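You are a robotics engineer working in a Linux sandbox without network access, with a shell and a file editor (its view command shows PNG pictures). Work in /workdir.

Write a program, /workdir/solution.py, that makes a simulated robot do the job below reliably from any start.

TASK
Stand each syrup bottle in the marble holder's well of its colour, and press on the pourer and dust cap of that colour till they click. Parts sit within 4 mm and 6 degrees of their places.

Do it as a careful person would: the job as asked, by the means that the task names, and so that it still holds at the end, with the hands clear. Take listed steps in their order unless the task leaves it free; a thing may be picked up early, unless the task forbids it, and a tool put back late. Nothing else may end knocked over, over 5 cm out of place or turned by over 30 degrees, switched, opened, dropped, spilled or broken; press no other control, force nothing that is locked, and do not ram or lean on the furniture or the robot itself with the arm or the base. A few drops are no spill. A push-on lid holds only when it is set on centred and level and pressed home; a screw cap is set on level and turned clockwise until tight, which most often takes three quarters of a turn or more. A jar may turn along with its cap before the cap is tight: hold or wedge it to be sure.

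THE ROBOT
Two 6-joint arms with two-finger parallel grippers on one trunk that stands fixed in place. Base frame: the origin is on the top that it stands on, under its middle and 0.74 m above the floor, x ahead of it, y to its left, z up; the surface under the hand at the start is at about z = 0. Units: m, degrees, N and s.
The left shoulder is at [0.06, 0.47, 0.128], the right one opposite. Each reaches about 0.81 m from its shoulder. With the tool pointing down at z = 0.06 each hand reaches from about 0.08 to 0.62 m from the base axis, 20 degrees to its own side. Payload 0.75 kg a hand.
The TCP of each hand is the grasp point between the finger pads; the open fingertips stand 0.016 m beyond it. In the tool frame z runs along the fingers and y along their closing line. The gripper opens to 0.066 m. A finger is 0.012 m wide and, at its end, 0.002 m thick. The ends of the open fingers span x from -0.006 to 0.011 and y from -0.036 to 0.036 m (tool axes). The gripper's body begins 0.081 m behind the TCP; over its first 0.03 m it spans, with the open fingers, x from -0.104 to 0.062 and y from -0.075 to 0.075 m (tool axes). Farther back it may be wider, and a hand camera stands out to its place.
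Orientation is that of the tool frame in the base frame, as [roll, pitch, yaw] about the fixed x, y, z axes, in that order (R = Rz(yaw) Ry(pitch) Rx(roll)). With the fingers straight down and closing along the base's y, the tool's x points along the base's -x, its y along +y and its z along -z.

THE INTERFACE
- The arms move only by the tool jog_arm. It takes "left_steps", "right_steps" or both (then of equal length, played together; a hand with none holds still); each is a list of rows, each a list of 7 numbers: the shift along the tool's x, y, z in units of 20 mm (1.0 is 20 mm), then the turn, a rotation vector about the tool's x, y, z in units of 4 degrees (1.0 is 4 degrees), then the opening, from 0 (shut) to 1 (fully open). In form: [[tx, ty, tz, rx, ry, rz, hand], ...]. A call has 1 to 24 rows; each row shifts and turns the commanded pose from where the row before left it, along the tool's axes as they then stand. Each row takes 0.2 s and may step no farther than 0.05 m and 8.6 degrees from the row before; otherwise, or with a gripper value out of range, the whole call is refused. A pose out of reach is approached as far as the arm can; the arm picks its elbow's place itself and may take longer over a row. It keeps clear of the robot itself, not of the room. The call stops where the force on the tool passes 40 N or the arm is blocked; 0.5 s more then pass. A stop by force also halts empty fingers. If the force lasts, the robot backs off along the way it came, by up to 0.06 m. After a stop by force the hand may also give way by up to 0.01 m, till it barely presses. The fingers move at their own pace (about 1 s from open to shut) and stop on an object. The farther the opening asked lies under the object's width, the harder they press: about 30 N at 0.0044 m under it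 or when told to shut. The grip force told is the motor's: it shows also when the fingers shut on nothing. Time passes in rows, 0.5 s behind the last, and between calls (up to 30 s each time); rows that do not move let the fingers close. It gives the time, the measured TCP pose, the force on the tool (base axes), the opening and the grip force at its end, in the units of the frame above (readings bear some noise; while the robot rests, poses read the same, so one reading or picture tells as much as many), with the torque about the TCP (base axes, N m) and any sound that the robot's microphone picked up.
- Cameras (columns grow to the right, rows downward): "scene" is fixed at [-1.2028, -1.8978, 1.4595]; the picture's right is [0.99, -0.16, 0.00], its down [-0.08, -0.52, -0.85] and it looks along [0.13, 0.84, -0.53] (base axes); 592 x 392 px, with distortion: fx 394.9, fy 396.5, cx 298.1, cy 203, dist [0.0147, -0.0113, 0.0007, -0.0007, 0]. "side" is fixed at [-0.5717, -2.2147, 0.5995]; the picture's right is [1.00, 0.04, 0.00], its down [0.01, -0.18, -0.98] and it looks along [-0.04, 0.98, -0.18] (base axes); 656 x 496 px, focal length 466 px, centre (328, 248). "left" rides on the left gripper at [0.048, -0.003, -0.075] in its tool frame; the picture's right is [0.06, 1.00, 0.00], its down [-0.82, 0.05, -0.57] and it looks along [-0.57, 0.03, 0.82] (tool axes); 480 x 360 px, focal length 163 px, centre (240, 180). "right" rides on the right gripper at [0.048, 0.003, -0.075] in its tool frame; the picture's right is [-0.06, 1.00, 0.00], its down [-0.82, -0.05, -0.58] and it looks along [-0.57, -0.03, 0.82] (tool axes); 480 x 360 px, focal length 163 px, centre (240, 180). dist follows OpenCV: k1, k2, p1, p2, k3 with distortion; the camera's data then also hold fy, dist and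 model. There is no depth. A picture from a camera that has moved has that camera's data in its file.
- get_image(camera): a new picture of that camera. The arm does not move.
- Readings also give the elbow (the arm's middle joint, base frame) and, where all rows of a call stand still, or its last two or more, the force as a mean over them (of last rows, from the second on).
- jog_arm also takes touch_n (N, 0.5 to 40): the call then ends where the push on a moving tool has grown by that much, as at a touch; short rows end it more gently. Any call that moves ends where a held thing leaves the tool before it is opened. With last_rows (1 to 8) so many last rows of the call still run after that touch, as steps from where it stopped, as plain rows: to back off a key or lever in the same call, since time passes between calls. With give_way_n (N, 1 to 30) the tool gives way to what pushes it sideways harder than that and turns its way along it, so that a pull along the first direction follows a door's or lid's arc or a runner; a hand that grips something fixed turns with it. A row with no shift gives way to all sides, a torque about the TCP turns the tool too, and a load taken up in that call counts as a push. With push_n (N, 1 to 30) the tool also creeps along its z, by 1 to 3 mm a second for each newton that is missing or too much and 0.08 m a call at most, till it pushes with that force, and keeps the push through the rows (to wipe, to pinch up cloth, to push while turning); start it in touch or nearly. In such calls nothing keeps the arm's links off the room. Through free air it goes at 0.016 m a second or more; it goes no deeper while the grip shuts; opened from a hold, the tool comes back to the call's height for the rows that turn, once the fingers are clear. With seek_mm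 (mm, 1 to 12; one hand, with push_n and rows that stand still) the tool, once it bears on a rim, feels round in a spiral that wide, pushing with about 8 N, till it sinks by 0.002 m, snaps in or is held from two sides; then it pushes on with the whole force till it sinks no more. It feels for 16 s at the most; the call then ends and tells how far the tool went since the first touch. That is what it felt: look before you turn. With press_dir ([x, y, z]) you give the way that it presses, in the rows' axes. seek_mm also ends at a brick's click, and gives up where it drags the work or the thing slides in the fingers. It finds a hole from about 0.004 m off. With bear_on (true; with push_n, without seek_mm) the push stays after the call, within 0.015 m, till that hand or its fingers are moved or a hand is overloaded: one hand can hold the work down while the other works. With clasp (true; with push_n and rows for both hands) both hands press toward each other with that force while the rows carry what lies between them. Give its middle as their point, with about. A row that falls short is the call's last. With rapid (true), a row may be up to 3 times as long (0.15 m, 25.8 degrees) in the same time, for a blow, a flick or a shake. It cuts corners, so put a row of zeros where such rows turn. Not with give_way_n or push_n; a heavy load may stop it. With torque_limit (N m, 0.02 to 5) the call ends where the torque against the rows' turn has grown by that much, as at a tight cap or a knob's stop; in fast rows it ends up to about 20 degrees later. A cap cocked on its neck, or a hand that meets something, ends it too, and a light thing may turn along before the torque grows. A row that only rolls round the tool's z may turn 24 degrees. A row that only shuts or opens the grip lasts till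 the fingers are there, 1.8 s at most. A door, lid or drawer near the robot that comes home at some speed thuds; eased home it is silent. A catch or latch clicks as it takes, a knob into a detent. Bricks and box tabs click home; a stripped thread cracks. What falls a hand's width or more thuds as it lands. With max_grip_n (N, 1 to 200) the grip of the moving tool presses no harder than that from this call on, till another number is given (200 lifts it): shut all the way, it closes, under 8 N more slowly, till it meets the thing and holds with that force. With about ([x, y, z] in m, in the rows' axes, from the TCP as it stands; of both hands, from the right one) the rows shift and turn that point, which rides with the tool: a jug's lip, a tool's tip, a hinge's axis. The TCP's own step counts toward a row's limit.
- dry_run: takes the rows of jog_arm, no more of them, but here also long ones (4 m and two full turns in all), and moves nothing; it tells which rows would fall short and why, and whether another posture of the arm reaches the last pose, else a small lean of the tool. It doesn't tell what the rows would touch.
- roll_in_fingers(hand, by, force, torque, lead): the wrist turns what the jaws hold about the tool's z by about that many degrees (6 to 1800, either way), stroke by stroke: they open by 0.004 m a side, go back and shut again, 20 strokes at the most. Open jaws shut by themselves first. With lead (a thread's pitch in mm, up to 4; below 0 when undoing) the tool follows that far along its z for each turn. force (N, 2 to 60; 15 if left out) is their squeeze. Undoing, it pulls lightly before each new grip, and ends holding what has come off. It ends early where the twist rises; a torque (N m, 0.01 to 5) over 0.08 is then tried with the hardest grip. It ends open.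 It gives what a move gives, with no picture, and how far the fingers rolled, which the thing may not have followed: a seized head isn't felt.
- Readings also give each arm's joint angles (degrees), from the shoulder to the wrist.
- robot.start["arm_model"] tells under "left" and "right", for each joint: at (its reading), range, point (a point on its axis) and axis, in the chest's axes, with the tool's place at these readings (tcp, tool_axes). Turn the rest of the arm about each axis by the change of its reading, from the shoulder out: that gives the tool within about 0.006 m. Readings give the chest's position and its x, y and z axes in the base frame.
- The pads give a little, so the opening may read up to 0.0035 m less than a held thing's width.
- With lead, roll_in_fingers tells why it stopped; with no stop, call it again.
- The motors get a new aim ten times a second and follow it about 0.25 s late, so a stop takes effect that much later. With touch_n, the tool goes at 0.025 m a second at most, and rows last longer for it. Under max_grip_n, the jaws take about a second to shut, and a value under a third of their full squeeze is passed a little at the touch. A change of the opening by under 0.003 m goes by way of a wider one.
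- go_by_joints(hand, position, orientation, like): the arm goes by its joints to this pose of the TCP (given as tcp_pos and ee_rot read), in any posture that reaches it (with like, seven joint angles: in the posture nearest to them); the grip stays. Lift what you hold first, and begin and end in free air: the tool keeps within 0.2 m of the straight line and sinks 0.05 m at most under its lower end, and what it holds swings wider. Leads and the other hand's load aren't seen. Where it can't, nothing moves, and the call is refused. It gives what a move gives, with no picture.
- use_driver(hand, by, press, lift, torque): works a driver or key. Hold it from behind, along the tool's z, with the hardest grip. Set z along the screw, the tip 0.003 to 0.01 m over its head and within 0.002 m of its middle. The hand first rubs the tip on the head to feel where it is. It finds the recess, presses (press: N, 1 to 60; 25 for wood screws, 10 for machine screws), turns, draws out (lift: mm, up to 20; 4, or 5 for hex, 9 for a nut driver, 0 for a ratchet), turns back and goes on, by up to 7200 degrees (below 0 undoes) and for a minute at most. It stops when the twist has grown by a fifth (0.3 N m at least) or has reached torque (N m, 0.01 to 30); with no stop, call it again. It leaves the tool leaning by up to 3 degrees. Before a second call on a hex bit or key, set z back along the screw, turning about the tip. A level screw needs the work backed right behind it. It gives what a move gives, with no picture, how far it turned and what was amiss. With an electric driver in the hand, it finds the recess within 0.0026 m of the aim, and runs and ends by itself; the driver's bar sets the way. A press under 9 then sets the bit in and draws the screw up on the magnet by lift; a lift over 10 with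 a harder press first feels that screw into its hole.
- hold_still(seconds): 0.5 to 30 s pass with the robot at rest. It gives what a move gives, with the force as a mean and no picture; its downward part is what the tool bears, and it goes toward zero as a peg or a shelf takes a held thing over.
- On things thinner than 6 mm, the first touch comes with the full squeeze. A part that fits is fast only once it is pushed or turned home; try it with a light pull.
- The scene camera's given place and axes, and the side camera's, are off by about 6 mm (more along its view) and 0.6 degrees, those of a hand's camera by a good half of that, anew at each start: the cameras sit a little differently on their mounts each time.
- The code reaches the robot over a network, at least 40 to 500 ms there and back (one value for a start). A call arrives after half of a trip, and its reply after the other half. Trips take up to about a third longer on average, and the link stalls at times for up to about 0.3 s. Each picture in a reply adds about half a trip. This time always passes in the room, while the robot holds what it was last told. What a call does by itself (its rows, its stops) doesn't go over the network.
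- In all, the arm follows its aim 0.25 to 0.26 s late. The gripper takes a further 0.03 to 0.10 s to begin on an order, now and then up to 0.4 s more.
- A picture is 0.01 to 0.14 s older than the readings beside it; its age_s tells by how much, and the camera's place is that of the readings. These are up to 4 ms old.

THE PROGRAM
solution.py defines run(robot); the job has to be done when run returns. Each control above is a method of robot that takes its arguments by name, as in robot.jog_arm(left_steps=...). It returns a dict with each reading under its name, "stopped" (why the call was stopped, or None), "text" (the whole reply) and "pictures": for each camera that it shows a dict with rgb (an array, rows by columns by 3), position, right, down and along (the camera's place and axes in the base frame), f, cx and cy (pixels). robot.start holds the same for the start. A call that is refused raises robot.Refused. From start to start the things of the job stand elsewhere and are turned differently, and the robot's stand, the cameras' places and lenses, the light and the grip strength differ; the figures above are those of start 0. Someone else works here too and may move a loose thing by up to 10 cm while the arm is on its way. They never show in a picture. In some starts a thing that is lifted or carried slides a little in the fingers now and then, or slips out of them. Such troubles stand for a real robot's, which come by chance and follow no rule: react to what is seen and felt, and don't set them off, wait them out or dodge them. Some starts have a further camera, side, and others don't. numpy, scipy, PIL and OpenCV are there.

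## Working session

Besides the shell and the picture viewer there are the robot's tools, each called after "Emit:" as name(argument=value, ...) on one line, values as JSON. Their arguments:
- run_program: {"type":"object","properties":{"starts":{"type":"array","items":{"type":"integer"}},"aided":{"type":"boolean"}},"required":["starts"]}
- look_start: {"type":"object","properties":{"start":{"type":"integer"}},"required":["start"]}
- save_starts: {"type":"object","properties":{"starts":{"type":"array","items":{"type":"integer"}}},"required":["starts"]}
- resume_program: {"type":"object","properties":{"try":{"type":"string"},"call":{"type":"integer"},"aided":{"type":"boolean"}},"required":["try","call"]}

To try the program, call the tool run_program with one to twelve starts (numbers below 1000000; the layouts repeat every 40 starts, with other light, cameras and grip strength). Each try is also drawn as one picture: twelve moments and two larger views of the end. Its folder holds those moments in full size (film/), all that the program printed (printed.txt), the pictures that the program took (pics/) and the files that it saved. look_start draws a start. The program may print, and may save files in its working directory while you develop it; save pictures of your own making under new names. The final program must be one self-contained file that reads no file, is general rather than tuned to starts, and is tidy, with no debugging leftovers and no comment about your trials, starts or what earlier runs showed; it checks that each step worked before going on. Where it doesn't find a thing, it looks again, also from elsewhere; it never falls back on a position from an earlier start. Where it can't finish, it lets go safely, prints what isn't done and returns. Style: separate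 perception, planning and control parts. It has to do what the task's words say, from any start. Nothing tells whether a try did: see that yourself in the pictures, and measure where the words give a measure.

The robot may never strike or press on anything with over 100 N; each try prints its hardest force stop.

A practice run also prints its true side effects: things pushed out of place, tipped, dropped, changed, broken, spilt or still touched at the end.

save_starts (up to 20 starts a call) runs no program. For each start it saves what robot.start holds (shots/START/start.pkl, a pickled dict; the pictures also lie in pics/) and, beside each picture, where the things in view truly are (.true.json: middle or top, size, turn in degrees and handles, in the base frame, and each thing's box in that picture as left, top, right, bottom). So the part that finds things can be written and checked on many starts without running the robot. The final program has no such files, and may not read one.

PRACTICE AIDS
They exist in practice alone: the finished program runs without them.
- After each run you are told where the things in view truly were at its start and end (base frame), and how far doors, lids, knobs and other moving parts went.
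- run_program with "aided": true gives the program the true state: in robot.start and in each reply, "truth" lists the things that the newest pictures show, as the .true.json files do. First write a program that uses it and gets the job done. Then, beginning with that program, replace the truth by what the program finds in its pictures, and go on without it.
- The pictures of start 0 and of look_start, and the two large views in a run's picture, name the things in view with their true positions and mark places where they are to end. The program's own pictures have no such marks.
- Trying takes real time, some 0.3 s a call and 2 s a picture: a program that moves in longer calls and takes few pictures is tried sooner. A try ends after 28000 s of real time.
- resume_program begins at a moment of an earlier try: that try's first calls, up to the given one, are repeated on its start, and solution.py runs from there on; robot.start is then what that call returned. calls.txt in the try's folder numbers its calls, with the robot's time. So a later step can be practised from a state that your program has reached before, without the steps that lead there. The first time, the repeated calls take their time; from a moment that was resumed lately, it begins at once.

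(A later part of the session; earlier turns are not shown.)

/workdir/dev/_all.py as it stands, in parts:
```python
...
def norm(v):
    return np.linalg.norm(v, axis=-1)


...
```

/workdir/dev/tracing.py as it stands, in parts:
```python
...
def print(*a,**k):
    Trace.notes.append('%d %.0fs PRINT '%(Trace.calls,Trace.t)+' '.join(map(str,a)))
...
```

Emit:
run_program(starts=[113,114,115,116,117,118,119,120,121,122,123,124])

```text
start 113: the program ran to its end; ended at 1016 s after 516 calls; force stops 0; side effects: none; picture: runs/035_start113/film.png
truly, at the start (base frame, m): marble bottle holder middle [0.317, 0.082, 0.021], turned -87.0 degrees; blood orange syrup bottle middle [0.34, 0.34, 0.063], turned 131.0 degrees; lemon syrup bottle middle [0.157, 0.085, 0.063], turned 169.0 degrees; mint syrup bottle middle [0.16, 0.217, 0.063], turned -126.0 degrees; blackcurrant syrup bottle middle [0.188, 0.414, 0.063], turned -105.0 degrees; red pourer middle [0.199, 0.006, 0.031], turned 125.0 degrees; red dust cap middle [0.346, -0.163, 0.04], turned 78.0 degrees; yellow pourer middle [0.454, -0.26, 0.031], turned -171.0 degrees; yellow dust cap middle [0.335, -0.32, 0.04], turned -32.0 degrees; green pourer middle [0.441, -0.001, 0.031], turned 107.0 degrees; green dust cap middle [0.284, -0.238, 0.04], turned -170.0 degrees; purple pourer middle [0.139, -0.035, 0.031], turned 140.0 degrees; purple dust cap middle [0.308, -0.197, 0.04], turned -23.0 degrees; syrup leaflet middle [0.605, 0.067, 0.133], turned -83.0 degrees; pourer stand middle [0.299, -0.266, 0.013], turned -88.0 degrees
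truly, at the end (base frame, m): marble bottle holder middle [0.317, 0.082, 0.021], turned -87.0 degrees; blood orange syrup bottle middle [0.321, 0.197, 0.077], turned 108.0 degrees; lemon syrup bottle middle [0.325, 0.12, 0.077], turned -167.0 degrees; mint syrup bottle middle [0.329, 0.046, 0.077], turned -114.0 degrees; blackcurrant syrup bottle middle [0.334, -0.03, 0.077], turned 123.0 degrees; red pourer middle [0.321, 0.197, 0.154], turned 137.0 degrees; red dust cap middle [0.321, 0.197, 0.177], turned 138.0 degrees; yellow pourer middle [0.325, 0.12, 0.154], turned -100.0 degrees; yellow dust cap middle [0.325, 0.12, 0.177], turned -85.0 degrees; green pourer middle [0.329, 0.046, 0.154], turned 130.0 degrees; purple pourer middle [0.334, -0.03, 0.154], turned 129.0 degrees; pourer stand middle [0.299, -0.266, 0.013], turned -88.0 degrees
All parts are in their places.

start 114: the program ran to its end; ended at 882 s after 459 calls; force stops 0; side effects: none; picture: runs/035_start114/film.png
truly, at the start (base frame, m): marble bottle holder middle [0.298, 0.1, 0.021], turned -90.0 degrees; blood orange syrup bottle middle [0.054, 0.179, 0.063], turned 46.0 degrees; lemon syrup bottle middle [0.215, 0.324, 0.063], turned 129.0 degrees; mint syrup bottle middle [0.43, 0.359, 0.063], turned 59.0 degrees; blackcurrant syrup bottle middle [0.439, 0.189, 0.063], turned -44.0 degrees; red pourer middle [0.397, 0.075, 0.031], turned -168.0 degrees; red dust cap middle [0.299, -0.233, 0.04], turned 90.0 degrees; yellow pourer middle [0.109, -0.061, 0.031], turned -71.0 degrees; yellow dust cap middle [0.302, -0.094, 0.04], turned 169.0 degrees; green pourer middle [0.332, -0.379, 0.031], turned -45.0 degrees; green dust cap middle [0.299, -0.175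, 0.04], turned 90.0 degrees; purple pourer middle [0.445, -0.141, 0.031], turned -94.0 degrees; purple dust cap middle [0.295, -0.145, 0.04], turned 13.0 degrees; pourer stand middle [0.329, -0.204, 0.013], turned -90.0 degrees; syrup leaflet middle [0.606, 0.044, 0.133], turned -96.0 degrees
truly, at the end (base frame, m): marble bottle holder middle [0.298, 0.1, 0.021], turned -90.0 degrees; blood orange syrup bottle middle [0.309, 0.216, 0.077], turned 94.0 degrees; lemon syrup bottle middle [0.31, 0.138, 0.077], turned 116.0 degrees; mint syrup bottle middle [0.308, 0.062, 0.077], turned 11.0 degrees; blackcurrant syrup bottle middle [0.308, -0.014, 0.077], turned -67.0 degrees; red pourer middle [0.309, 0.216, 0.154], turned -180.0 degrees; red dust cap middle [0.309, 0.216, 0.177], turned 154.0 degrees; yellow pourer middle [0.31, 0.138, 0.154], turned -35.0 degrees; yellow dust cap middle [0.31, 0.138, 0.177], turned 121.0 degrees; green pourer middle [0.308, 0.062, 0.154], turned -23.0 degrees; green dust cap middle [0.308, 0.062, 0.177], turned 79.0 degrees; purple pourer middle [0.308, -0.014, 0.154], turned -57.0 degrees; pourer stand middle [0.329, -0.204, 0.013], turned -90.0 degrees
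All parts are in their places.

start 115: the program ran to its end; ended at 797 s after 439 calls; force stops 0; side effects: none; picture: runs/035_start115/film.png
truly, at the start (base frame, m): marble bottle holder middle [0.247, 0.059, 0.021], turned -152.0 degrees; blood orange syrup bottle middle [0.315, 0.479, 0.063], turned -168.0 degrees; lemon syrup bottle middle [0.122, 0.252, 0.063], turned 166.0 degrees; mint syrup bottle middle [0.448, 0.358, 0.063], turned 52.0 degrees; blackcurrant syrup bottle middle [0.195, 0.39, 0.063], turned 157.0 degrees; red pourer middle [0.428, -0.11, 0.031], turned -93.0 degrees; red dust cap middle [0.251, -0.233, 0.04], turned 95.0 degrees; yellow pourer middle [0.466, -0.319, 0.031], turned 26.0 degrees; yellow dust cap middle [0.22, -0.122, 0.04], turned 86.0 degrees; green pourer middle [0.11, -0.277, 0.031], turned -33.0 degrees; green dust cap middle [0.246, -0.175, 0.04], turned 95.0 degrees; purple pourer middle [0.475, -0.197, 0.031], turned -87.0 degrees; purple dust cap middle [0.299, -0.292, 0.04], turned 169.0 degrees; pourer stand middle [0.278, -0.202, 0.013], turned -85.0 degrees; syrup leaflet middle [0.591, 0.096, 0.133], turned -90.0 degrees
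truly, at the end (base frame, m): marble bottle holder middle [0.247, 0.059, 0.021], turned -152.0 degrees; blood orange syrup bottle middle [0.351, 0.101, 0.077], turned 144.0 degrees; lemon syrup bottle middle [0.286, 0.066, 0.077], turned 178.0 degrees; mint syrup bottle middle [0.219, 0.032, 0.077], turned -8.0 degrees; blackcurrant syrup bottle middle [0.151, -0.003, 0.077], turned 24.0 degrees; red pourer middle [0.351, 0.101, 0.154], turned -57.0 degrees; red dust cap middle [0.351, 0.101, 0.177], turned -156.0 degrees; yellow pourer middle [0.286, 0.066, 0.154], turned 87.0 degrees; yellow dust cap middle [0.286, 0.066, 0.177], turned 98.0 degrees; green pourer middle [0.219, 0.032, 0.154], turned 51.0 degrees; green dust cap middle [0.219, 0.032, 0.177], turned 105.0 degrees; purple pourer middle [0.151, -0.003, 0.154], turned -51.0 degrees; purple dust cap middle [0.151, -0.003, 0.177], turned -154.0 degrees; pourer stand middle [0.278, -0.202, 0.013], turned -85.0 degrees
All parts are in their places.

start 116: the program ran to its end; ended at 908 s after 451 calls; force stops 0; side effects: none; picture: runs/035_start116/film.png
truly, at the start (base frame, m): marble bottle holder middle [0.193, 0.034, 0.021], turned 125.0 degrees; blood orange syrup bottle middle [0.225, 0.364, 0.063], turned -109.0 degrees; lemon syrup bottle middle [0.082, 0.274, 0.063], turned 30.0 degrees; mint syrup bottle middle [0.451, 0.338, 0.063], turned 143.0 degrees; blackcurrant syrup bottle middle [0.347, 0.338, 0.063], turned 52.0 degrees; red pourer middle [0.058, -0.336, 0.031], turned 155.0 degrees; red dust cap middle [0.238, -0.294, 0.04], turned 90.0 degrees; yellow pourer middle [0.362, -0.08, 0.031], turned -69.0 degrees; yellow dust cap middle [0.238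, -0.178, 0.04], turned 90.0 degrees; green pourer middle [0.373, -0.156, 0.031], turned -86.0 degrees; green dust cap middle [0.216, -0.234, 0.04], turned -13.0 degrees; purple pourer middle [0.463, -0.311, 0.031], turned 105.0 degrees; purple dust cap middle [0.276, -0.211, 0.04], turned -1.0 degrees; syrup leaflet middle [0.522, 0.057, 0.133], turned -92.0 degrees; pourer stand middle [0.268, -0.265, 0.013], turned -90.0 degrees
truly, at the end (base frame, m): marble bottle holder middle [0.193, 0.034, 0.021], turned 125.0 degrees; blood orange syrup bottle middle [0.249, -0.066, 0.077], turned -84.0 degrees; lemon syrup bottle middle [0.207, -0.003, 0.077], turned 67.0 degrees; mint syrup bottle middle [0.164, 0.059, 0.077], turned 71.0 degrees; blackcurrant syrup bottle middle [0.12, 0.121, 0.077], turned -10.0 degrees; red pourer middle [0.249, -0.066, 0.154], turned 167.0 degrees; red dust cap middle [0.249, -0.066, 0.177], turned 101.0 degrees; yellow pourer middle [0.207, -0.003, 0.154], turned -130.0 degrees; yellow dust cap middle [0.207, -0.003, 0.177], turned 113.0 degrees; green pourer middle [0.164, 0.059, 0.154], turned -14.0 degrees; green dust cap middle [0.164, 0.059, 0.177], turned 14.0 degrees; purple pourer middle [0.12, 0.121, 0.154], turned -159.0 degrees; purple dust cap middle [0.12, 0.121, 0.177], turned -1.0 degrees; pourer stand middle [0.268, -0.265, 0.013], turned -90.0 degrees
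All parts are in their places.

start 117: the program ran to its end; ended at 857 s after 421 calls; force stops 0; side effects: none; picture: runs/035_start117/film.png
truly, at the start (base frame, m): marble bottle holder middle [0.238, -0.136, 0.021], turned 17.0 degrees; blood orange syrup bottle middle [0.289, 0.138, 0.063], turned 135.0 degrees; lemon syrup bottle middle [0.294, 0.017, 0.063], turned 37.0 degrees; mint syrup bottle middle [0.389, 0.132, 0.063], turned 5.0 degrees; blackcurrant syrup bottle middle [0.195, 0.266, 0.063], turned -4.0 degrees; red pourer middle [0.473, -0.553, 0.031], turned -58.0 degrees; red dust cap middle [0.345, -0.353, 0.04], turned 41.0 degrees; yellow pourer middle [0.532, -0.364, 0.031], turned -107.0 degrees; yellow dust cap middle [0.341, -0.299, 0.04], turned 157.0 degrees; green pourer middle [0.47, -0.394, 0.031], turned -82.0 degrees; green dust cap middle [0.319, -0.417, 0.04], turned -32.0 degrees; purple pourer middle [0.238, -0.545, 0.031], turned 163.0 degrees; purple dust cap middle [0.331, -0.465, 0.04], turned 46.0 degrees; pourer stand middle [0.318, -0.365, 0.013], turned -90.0 degrees; syrup leaflet middle [0.601, 0.003, 0.133], turned -87.0 degrees
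truly, at the end (base frame, m): marble bottle holder middle [0.238, -0.136, 0.021], turned 17.0 degrees; blood orange syrup bottle middle [0.124, -0.158, 0.077], turned 97.0 degrees; lemon syrup bottle middle [0.197, -0.136, 0.077], turned 38.0 degrees; mint syrup bottle middle [0.271, -0.112, 0.077], turned -21.0 degrees; blackcurrant syrup bottle middle [0.343, -0.092, 0.077], turned -55.0 degrees; red pourer middle [0.124, -0.158, 0.154], turned 40.0 degrees; yellow pourer middle [0.197, -0.136, 0.154], turned -47.0 degrees; yellow dust cap middle [0.197, -0.136, 0.177], turned -164.0 degrees; green pourer middle [0.271, -0.112, 0.154], turned -22.0 degrees; purple pourer middle [0.343, -0.092, 0.154], turned -160.0 degrees; pourer stand middle [0.318, -0.365, 0.013], turned -90.0 degrees
All parts are in their places.

start 118: the program ran to its end; ended at 891 s after 498 calls; force stops 0; side effects: none; picture: runs/035_start118/film.png
truly, at the start (base frame, m): marble bottle holder middle [0.224, -0.089, 0.021], turned 33.0 degrees; blood orange syrup bottle middle [0.398, 0.365, 0.063], turned -179.0 degrees; lemon syrup bottle middle [0.073, 0.233, 0.063], turned 59.0 degrees; mint syrup bottle middle [0.177, 0.098, 0.063], turned 76.0 degrees; blackcurrant syrup bottle middle [0.322, 0.295, 0.063], turned 19.0 degrees; red pourer middle [0.465, -0.369, 0.031], turned 86.0 degrees; red dust cap middle [0.334, -0.408, 0.04], turned 55.0 degrees; yellow pourer middle [0.494, -0.308, 0.031], turned 114.0 degrees; green pourer middle [0.422, -0.078, 0.031], turned -156.0 degrees; green dust cap middle [0.272, -0.431, 0.04], turned -155.0 degrees; purple pourer middle [0.384, -0.27, 0.031], turned -5.0 degrees; pourer stand middle [0.286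, -0.401, 0.013], turned -87.0 degrees
truly, at the end (base frame, m): marble bottle holder middle [0.224, -0.089, 0.021], turned 33.0 degrees; blood orange syrup bottle middle [0.122, -0.143, 0.077], turned 120.0 degrees; lemon syrup bottle middle [0.188, -0.1, 0.077], turned 36.0 degrees; mint syrup bottle middle [0.25, -0.06, 0.077], turned 86.0 degrees; blackcurrant syrup bottle middle [0.315, -0.017, 0.077], turned -19.0 degrees; red pourer middle [0.122, -0.143, 0.154], turned 159.0 degrees; red dust cap middle [0.122, -0.143, 0.177], turned 126.0 degrees; yellow pourer middle [0.188, -0.1, 0.154], turned 83.0 degrees; yellow dust cap middle [0.188, -0.1, 0.177], turned 95.0 degrees; green pourer middle [0.25, -0.06, 0.154], turned 175.0 degrees; green dust cap middle [0.25, -0.06, 0.177], turned -107.0 degrees; purple pourer middle [0.315, -0.017, 0.154], turned 30.0 degrees; purple dust cap middle [0.315, -0.017, 0.177], turned -75.0 degrees; pourer stand middle [0.286, -0.401, 0.013], turned -87.0 degrees
The green pourer did not go in; lining it up again.
The green pourer did not go in; lining it up again.
All parts are in their places.

start 119: the program ran to its end; ended at 1018 s after 466 calls; force stops 0; side effects: none; picture: runs/035_start119/film.png
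truly, at the start (base frame, m): marble bottle holder middle [0.315, 0.043, 0.021], turned -91.0 degrees; blood orange syrup bottle middle [0.393, 0.335, 0.063], turned 86.0 degrees; lemon syrup bottle middle [0.13, 0.05, 0.063], turned 163.0 degrees; mint syrup bottle middle [0.177, 0.29, 0.063], turned 64.0 degrees; blackcurrant syrup bottle middle [0.408, 0.248, 0.063], turned -94.0 degrees; red pourer middle [0.22, 0.124, 0.031], turned 144.0 degrees; red dust cap middle [0.328, -0.28, 0.04], turned 15.0 degrees; yellow pourer middle [0.167, -0.175, 0.031], turned -98.0 degrees; yellow dust cap middle [0.331, -0.207, 0.04], turned 155.0 degrees; green pourer middle [0.503, -0.257, 0.031], turned -69.0 degrees; green dust cap middle [0.366, -0.356, 0.04], turned 16.0 degrees; purple pourer middle [0.201, -0.001, 0.031], turned -73.0 degrees; purple dust cap middle [0.318, -0.376, 0.04], turned -144.0 degrees; pourer stand middle [0.314, -0.27, 0.013], turned -90.0 degrees; syrup leaflet middle [0.564, 0.053, 0.133], turned -92.0 degrees
truly, at the end (base frame, m): marble bottle holder middle [0.315, 0.043, 0.021], turned -91.0 degrees; blood orange syrup bottle middle [0.328, 0.158, 0.077], turned 62.0 degrees; lemon syrup bottle middle [0.327, 0.079, 0.077], turned -159.0 degrees; mint syrup bottle middle [0.324, 0.004, 0.077], turned 14.0 degrees; blackcurrant syrup bottle middle [0.326, -0.071, 0.077], turned -118.0 degrees; red pourer middle [0.328, 0.158, 0.154], turned 132.0 degrees; red dust cap middle [0.328, 0.158, 0.177], turned 85.0 degrees; yellow pourer middle [0.327, 0.079, 0.154], turned -73.0 degrees; yellow dust cap middle [0.327, 0.079, 0.177], turned -155.0 degrees; green pourer middle [0.324, 0.004, 0.154], turned -33.0 degrees; green dust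 cap middle [0.324, 0.004, 0.177], turned 80.0 degrees; purple pourer middle [0.326, -0.071, 0.154], turned -97.0 degrees; pourer stand middle [0.314, -0.27, 0.013], turned -90.0 degrees
All parts are in their places.

start 120: the program ran to its end; ended at 1159 s after 570 calls; force stops 0; side effects: none; picture: runs/035_start120/film.png
truly, at the start (base frame, m): marble bottle holder middle [0.299, 0.029, 0.021], turned -91.0 degrees; blood orange syrup bottle middle [0.426, 0.234, 0.063], turned -146.0 degrees; lemon syrup bottle middle [0.413, 0.145, 0.063], turned 68.0 degrees; mint syrup bottle middle [0.426, 0.404, 0.063], turned 124.0 degrees; blackcurrant syrup bottle middle [0.248, 0.28, 0.063], turned 36.0 degrees; red pourer middle [0.183, -0.377, 0.031], turned 19.0 degrees; red dust cap middle [0.288, -0.294, 0.04], turned 90.0 degrees; yellow pourer middle [0.285, -0.465, 0.031], turned 133.0 degrees; yellow dust cap middle [0.343, -0.327, 0.04], turned 35.0 degrees; green pourer middle [0.148, 0.029, 0.031], turned -144.0 degrees; green dust cap middle [0.332, -0.243, 0.04], turned -87.0 degrees; purple pourer middle [0.202, 0.036, 0.031], turned 22.0 degrees; purple dust cap middle [0.323, -0.187, 0.04], turned 11.0 degrees; pourer stand middle [0.318, -0.265, 0.013], turned -90.0 degrees; syrup leaflet middle [0.592, 0.041, 0.133], turned -89.0 degrees
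truly, at the end (base frame, m): marble bottle holder middle [0.299, 0.029, 0.021], turned -91.0 degrees; blood orange syrup bottle middle [0.312, 0.145, 0.077], turned 132.0 degrees; lemon syrup bottle middle [0.31, 0.068, 0.077], turned 120.0 degrees; mint syrup bottle middle [0.309, -0.008, 0.077], turned 78.0 degrees; blackcurrant syrup bottle middle [0.308, -0.085, 0.077], turned 49.0 degrees; red pourer middle [0.312, 0.145, 0.154], turned 103.0 degrees; red dust cap middle [0.312, 0.145, 0.177], turned 176.0 degrees; yellow pourer middle [0.31, 0.068, 0.154], turned 117.0 degrees; yellow dust cap middle [0.31, 0.068, 0.177], turned 93.0 degrees; green pourer middle [0.309, -0.008, 0.154], turned -132.0 degrees; green dust cap middle [0.309, -0.008, 0.177], turned -62.0 degrees; purple pourer middle [0.308, -0.085, 0.154], turned -57.0 degrees; purple dust cap middle [0.308, -0.085, 0.177], turned 10.0 degrees; pourer stand middle [0.318, -0.265, 0.013], turned -90.0 degrees
Trying another way: the red bottle has left the fingers.
While drawing back, the left arm stopped in row 1 (left hand): the held thing left the tool; the commanded pose is now the measured one.
Trying another way: the left arm stopped in row 1 (left hand): the held thing left the tool; the commanded pose is now the measured one.
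All parts are in their places.

start 121: the program ran to its end; ended at 1069 s after 480 calls; force stops 0; side effects: none; picture: runs/035_start121/film.png
truly, at the start (base frame, m): marble bottle holder middle [0.314, 0.033, 0.021], turned -85.0 degrees; blood orange syrup bottle middle [0.335, 0.253, 0.063], turned 56.0 degrees; lemon syrup bottle middle [0.132, 0.09, 0.063], turned -8.0 degrees; mint syrup bottle middle [0.235, 0.251, 0.063], turned -94.0 degrees; blackcurrant syrup bottle middle [0.14, 0.263, 0.063], turned 136.0 degrees; red pourer middle [0.439, 0.116, 0.031], turned 42.0 degrees; red dust cap middle [0.285, -0.318, 0.04], turned 88.0 degrees; yellow pourer middle [0.078, -0.058, 0.031], turned 82.0 degrees; yellow dust cap middle [0.361, -0.185, 0.04], turned 9.0 degrees; green pourer middle [0.171, -0.279, 0.031], turned 167.0 degrees; green dust cap middle [0.287, -0.26, 0.04], turned 88.0 degrees; purple pourer middle [0.444, -0.237, 0.031], turned -5.0 degrees; purple dust cap middle [0.275, -0.348, 0.04], turned 146.0 degrees; pourer stand middle [0.316, -0.29, 0.013], turned -92.0 degrees; syrup leaflet middle [0.6, 0.117, 0.133], turned -92.0 degrees
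truly, at the end (base frame, m): marble bottle holder middle [0.314, 0.033, 0.021], turned -85.0 degrees; blood orange syrup bottle middle [0.316, 0.149, 0.077], turned 44.0 degrees; lemon syrup bottle middle [0.322, 0.073, 0.077], turned 15.0 degrees; mint syrup bottle middle [0.327, -0.005, 0.077], turned -107.0 degrees; blackcurrant syrup bottle middle [0.333, -0.078, 0.077], turned 87.0 degrees; red pourer middle [0.316, 0.149, 0.154], turned 29.0 degrees; red dust cap middle [0.316, 0.149, 0.177], turned 172.0 degrees; yellow pourer middle [0.322, 0.073, 0.154], turned 59.0 degrees; yellow dust cap middle [0.322, 0.073, 0.177], turned -6.0 degrees; green pourer middle [0.327, -0.005, 0.154], turned 94.0 degrees; green dust cap middle [0.327, -0.005, 0.177], turned 85.0 degrees; purple pourer middle [0.333, -0.078, 0.154], turned 7.0 degrees; purple dust cap middle [0.333, -0.078, 0.177], turned 133.0 degrees; pourer stand middle [0.316, -0.29, 0.013], turned -92.0 degrees
All parts are in their places.

start 122: the program ran to its end; ended at 915 s after 477 calls; force stops 0; side effects: none; picture: runs/035_start122/film.png
truly, at the start (base frame, m): marble bottle holder middle [0.199, 0.108, 0.021], turned -110.0 degrees; blood orange syrup bottle middle [0.42, 0.403, 0.063], turned 163.0 degrees; lemon syrup bottle middle [0.402, 0.131, 0.063], turned -97.0 degrees; mint syrup bottle middle [0.178, 0.396, 0.063], turned -163.0 degrees; blackcurrant syrup bottle middle [0.357, 0.262, 0.063], turned -46.0 degrees; red pourer middle [0.107, -0.175, 0.031], turned -4.0 degrees; red dust cap middle [0.277, -0.206, 0.04], turned -73.0 degrees; yellow pourer middle [0.401, -0.313, 0.031], turned -10.0 degrees; yellow dust cap middle [0.311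, -0.321, 0.04], turned 93.0 degrees; green dust cap middle [0.277, -0.283, 0.04], turned 54.0 degrees; purple pourer middle [0.446, -0.375, 0.031], turned -93.0 degrees; syrup leaflet middle [0.555, 0.112, 0.133], turned -91.0 degrees; pourer stand middle [0.268, -0.215, 0.013], turned -90.0 degrees
truly, at the end (base frame, m): marble bottle holder middle [0.199, 0.108, 0.021], turned -110.0 degrees; blood orange syrup bottle middle [0.248, 0.21, 0.077], turned 125.0 degrees; lemon syrup bottle middle [0.224, 0.138, 0.077], turned -108.0 degrees; mint syrup bottle middle [0.196, 0.067, 0.077], turned -56.0 degrees; blackcurrant syrup bottle middle [0.168, -0.002, 0.077], turned -82.0 degrees; red pourer middle [0.248, 0.21, 0.154], turned 32.0 degrees; red dust cap middle [0.248, 0.21, 0.177], turned -93.0 degrees; yellow pourer middle [0.224, 0.138, 0.154], turned 73.0 degrees; yellow dust cap middle [0.224, 0.138, 0.177], turned -122.0 degrees; green pourer middle [0.196, 0.067, 0.154], turned -6.0 degrees; green dust cap middle [0.196, 0.067, 0.177], turned 113.0 degrees; purple pourer middle [0.168, -0.002, 0.154], turned -46.0 degrees; purple dust cap middle [0.168, -0.002, 0.177], turned 114.0 degrees; pourer stand middle [0.268, -0.215, 0.013], turned -90.0 degrees
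All parts are in their places.

start 123: the program ran to its end; ended at 1094 s after 533 calls; force stops 0; side effects: none; picture: runs/035_start123/film.png
truly, at the start (base frame, m): marble bottle holder middle [0.289, 0.063, 0.021], turned -91.0 degrees; blood orange syrup bottle middle [0.273, 0.464, 0.063], turned -33.0 degrees; lemon syrup bottle middle [0.133, 0.156, 0.063], turned 116.0 degrees; mint syrup bottle middle [0.487, 0.33, 0.063], turned 144.0 degrees; blackcurrant syrup bottle middle [0.24, 0.332, 0.063], turned -9.0 degrees; red pourer middle [0.361, -0.483, 0.031], turned -69.0 degrees; red dust cap middle [0.289, -0.301, 0.04], turned 90.0 degrees; yellow pourer middle [0.133, -0.205, 0.031], turned -130.0 degrees; yellow dust cap middle [0.327, -0.264, 0.04], turned 22.0 degrees; green pourer middle [0.411, 0.026, 0.031], turned 173.0 degrees; green dust cap middle [0.294, -0.177, 0.04], turned 120.0 degrees; purple pourer middle [0.499, -0.383, 0.031], turned 107.0 degrees; purple dust cap middle [0.288, -0.359, 0.04], turned 90.0 degrees; pourer stand middle [0.319, -0.272, 0.013], turned -90.0 degrees; syrup leaflet middle [0.578, -0.086, 0.133], turned -92.0 degrees
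truly, at the end (base frame, m): marble bottle holder middle [0.289, 0.063, 0.021], turned -91.0 degrees; blood orange syrup bottle middle [0.302, 0.179, 0.077], turned -82.0 degrees; lemon syrup bottle middle [0.302, 0.102, 0.077], turned 128.0 degrees; mint syrup bottle middle [0.299, 0.025, 0.077], turned 95.0 degrees; blackcurrant syrup bottle middle [0.299, -0.053, 0.077], turned -81.0 degrees; red pourer middle [0.302, 0.179, 0.154], turned 51.0 degrees; red dust cap middle [0.302, 0.179, 0.177], turned 159.0 degrees; yellow pourer middle [0.302, 0.102, 0.154], turned -105.0 degrees; yellow dust cap middle [0.302, 0.102, 0.177], turned -52.0 degrees; green pourer middle [0.299, 0.025, 0.154], turned 149.0 degrees; purple pourer middle [0.299, -0.053, 0.154], turned 144.0 degrees; purple dust cap middle [0.299, -0.053, 0.177], turned 126.0 degrees; pourer stand middle [0.319, -0.272, 0.013], turned -90.0 degrees
All parts are in their places.

start 124: the program ran to its end; ended at 934 s after 508 calls; force stops 0; side effects: none; picture: runs/035_start124/film.png
truly, at the start (base frame, m): marble bottle holder middle [0.147, 0.257, 0.021], turned 176.0 degrees; blood orange syrup bottle middle [0.363, 0.491, 0.063], turned 100.0 degrees; lemon syrup bottle middle [0.285, 0.451, 0.063], turned 130.0 degrees; mint syrup bottle middle [0.371, 0.335, 0.063], turned 12.0 degrees; blackcurrant syrup bottle middle [0.371, 0.198, 0.063], turned -1.0 degrees; red pourer middle [0.29, 0.072, 0.031], turned -31.0 degrees; red dust cap middle [0.206, -0.24, 0.04], turned -51.0 degrees; yellow pourer middle [0.226, 0.1, 0.031], turned -44.0 degrees; yellow dust cap middle [0.262, -0.073, 0.04], turned -121.0 degrees; green pourer middle [0.36, 0.009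, 0.031], turned -164.0 degrees; green dust cap middle [0.239, -0.176, 0.04], turned 4.0 degrees; purple pourer middle [0.212, 0.046, 0.031], turned 169.0 degrees; pourer stand middle [0.25, -0.181, 0.013], turned -118.0 degrees; syrup leaflet middle [0.583, 0.054, 0.133], turned -83.0 degrees
truly, at the end (base frame, m): marble bottle holder middle [0.147, 0.257, 0.021], turned 176.0 degrees; blood orange syrup bottle middle [0.26, 0.238, 0.077], turned 40.0 degrees; lemon syrup bottle middle [0.185, 0.242, 0.077], turned 70.0 degrees; mint syrup bottle middle [0.11, 0.247, 0.077], turned -36.0 degrees; blackcurrant syrup bottle middle [0.032, 0.254, 0.077], turned -49.0 degrees; red pourer middle [0.26, 0.238, 0.154], turned -16.0 degrees; red dust cap middle [0.26, 0.238, 0.177], turned -4.0 degrees; yellow pourer middle [0.185, 0.242, 0.154], turned -31.0 degrees; yellow dust cap middle [0.185, 0.242, 0.177], turned -97.0 degrees; green pourer middle [0.11, 0.247, 0.154], turned 159.0 degrees; green dust cap middle [0.11, 0.247, 0.177], turned 98.0 degrees; purple pourer middle [0.032, 0.254, 0.154], turned 134.0 degrees; purple dust cap middle [0.032, 0.254, 0.177], turned 13.0 degrees; pourer stand middle [0.25, -0.181, 0.013], turned -118.0 degrees
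All parts are in their places.
```

```bash
cd /workdir && python - <<'EOF'
import numpy as np,cv2,glob
E={113:((.317,.082,-87),[(.321,.197),(.325,.12),(.329,.046),(.334,-.03)]),
114:((.298,.1,-90),[(.309,.216),(.31,.138),(.308,.062),(.308,-.014)]),
115:((.247,.059,-152),[(.351,.101),(.286,.066),(.219,.032),(.151,-.003)]),
116:((.193,.034,125),[(.249,-.066),(.207,-.003),(.164,.059),(.12,.121)]),
117:((.238,-.136,17),[(.124,-.158),(.197,-.136),(.271,-.112),(.343,-.092)]),
118:((.224,-.089,33),[(.122,-.143),(.188,-.1),(.25,-.06),(.315,-.017)]),
119:((.315,.043,-91),[(.328,.158),(.327,.079),(.324,.004),(.326,-.071)]),
120:((.299,.029,-91),[(.312,.145),(.31,.068),(.309,-.008),(.308,-.085)]),
121:((.314,.033,-85),[(.316,.149),(.322,.073),(.327,-.005),(.333,-.078)]),
122:((.199,.108,-110),[(.248,.21),(.224,.138),(.196,.067),(.168,-.002)]),
123:((.289,.063,-91),[(.302,.179),(.302,.102),(.299,.025),(.299,-.053)]),
124:((.147,.257,176),[(.26,.238),(.185,.242),(.11,.247),(.032,.254)])}
for s,((x,y,a),B) in E.items():
    a=np.radians(a);R=np.array([[np.cos(a),-np.sin(a)],[np.sin(a),np.cos(a)]])
    print(s,[round(float(np.linalg.norm(np.array(b)-[x,y]-R@[(i-1.5)*.076,.011])*1e3),1) for i,b in enumerate(B)],end='; ')
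rows=[]
for d in ('035_start113','035_start114','035_start117','035_start119','035_start123','032_start26'):
    f=sorted(glob.glob(f'runs/{d}/pics/*.png'))[-3:]
    ims=[np.clip((cv2.imread(x)[:240,30:450]/255.)**.7*255,0,255).astype(np.uint8) for x in f]
    cv2.putText(ims[0],d[9:],(4,20),0,.7,(255,255,255),2); rows.append(np.hstack(ims))
cv2.imwrite('/tmp/a.png',np.vstack(rows))
f=sorted(glob.glob('runs/035_start120/pics/*.png'))[30:]
print([x.split('/')[-1][:-4] for x in f[:60]])
EOF
```

```text
113 [1.2, 1.1, 1.7, 1.3]; 114 [2.0, 1.0, 1.0, 1.0]; 115 [2.6, 1.2, 0.7, 1.3]; 116 [0.5, 1.3, 1.8, 1.4]; 117 [1.9, 1.6, 2.4, 0.8]; 118 [1.2, 1.9, 0.9, 1.5]; 119 [1.2, 1.8, 1.6, 2.0]; 120 [2.2, 1.4, 1.2, 0.2]; 121 [1.8, 1.2, 1.7, 2.5]; 122 [1.4, 2.6, 1.6, 2.5]; 123 [2.2, 1.8, 0.4, 2.1]; 124 [0.1, 1.6, 2.4, 0.5]; ['085_left', '089_left', '094_left', '101_left', '104_left', '107_left', '111_left', '114_left', '120_left', '122_left', '129_left', '131_left', '135_left', '140_left', '143_left', '149_left', '151_left', '155_left', '160_left', '163_left', '175_left', '178_left', '183_left', '188_left', '190_left', '195_left', '199_left', '209_left', '212_left', '216_left', '221_left', '223_left', '227_left', '235_left', '246_left', '249_left', '253_left', '258_left', '260_left', '264_left', '269_left', '277_left', '283_right', '286_right', '291_right', '293_right', '297_right', '302_right', '312_right', '317_left', '322_left', '328_left', '330_left', '332_left', '336_left', '344_left', '350_right', '353_right', '359_right', '361_right']
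```

View /tmp/a.png

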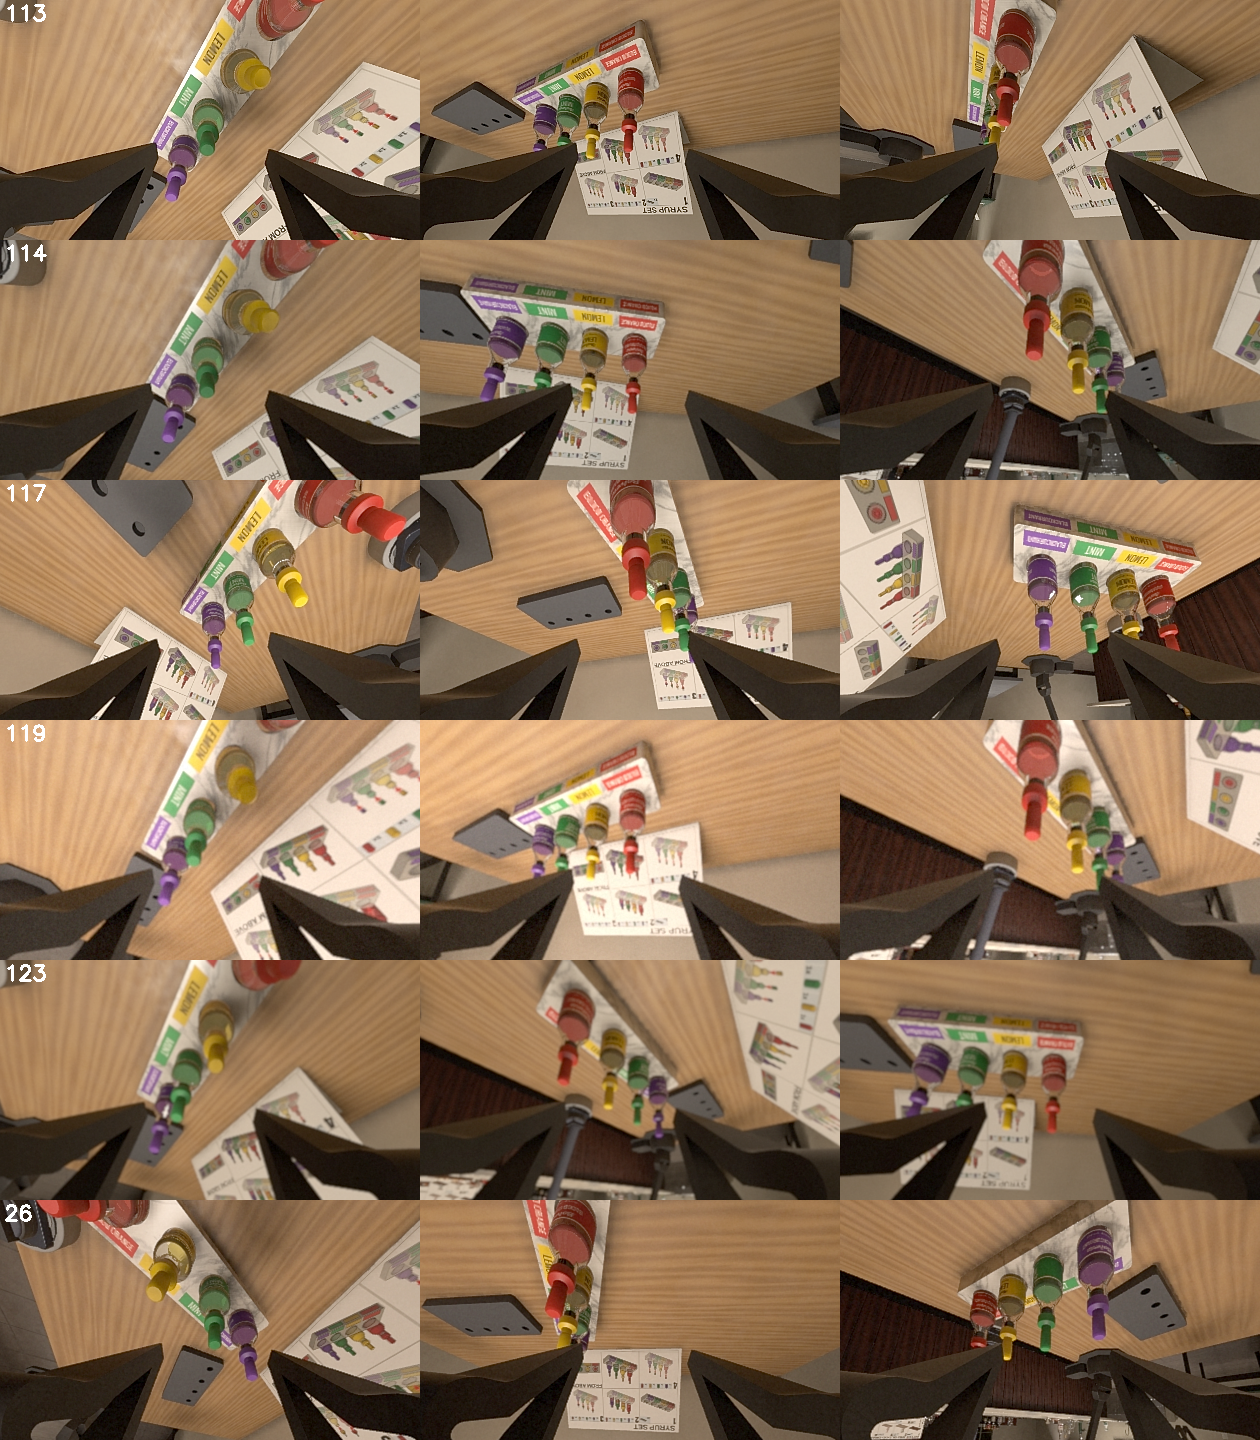

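```bash
cd /workdir && python - <<'EOF'
import numpy as np,cv2,glob
f=sorted(glob.glob('runs/035_start120/pics/*.png'))[31:55]
ims=[]
for x in f:
    i=cv2.resize(np.clip((cv2.imread(x)[:300,80:400]/255.)**.7*255,0,255).astype(np.uint8),(208,195),interpolation=cv2.INTER_AREA)
    cv2.putText(i,x.split('/')[-1][:3],(4,16),0,.55,(255,255,255),2); ims.append(i)
cv2.imwrite('/tmp/a.png',np.vstack([np.hstack(ims[k:k+6]) for k in range(0,24,6)]))
EOF
cmp solution.py runs/035_start120/solution.py && echo "solution.py is the tested file"; awk 'length>120' solution.py | wc -l; grep -n -i "start [0-9]\|trial\|debug\|truth\|aided\|imwrite\|np.load" solution.py; ls
```

```text
solution.py is the tested file
0
dev
pics
runs
shots
solution.py
src
start0
```

View /tmp/a.png

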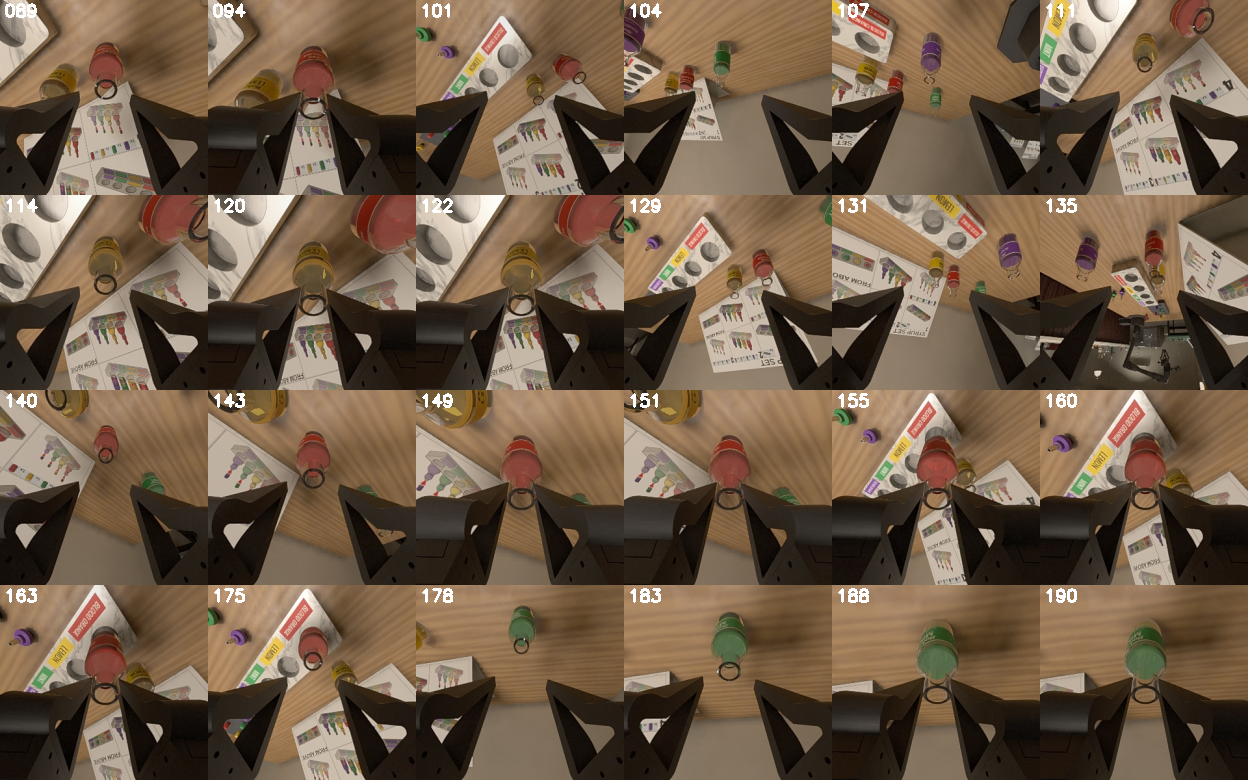

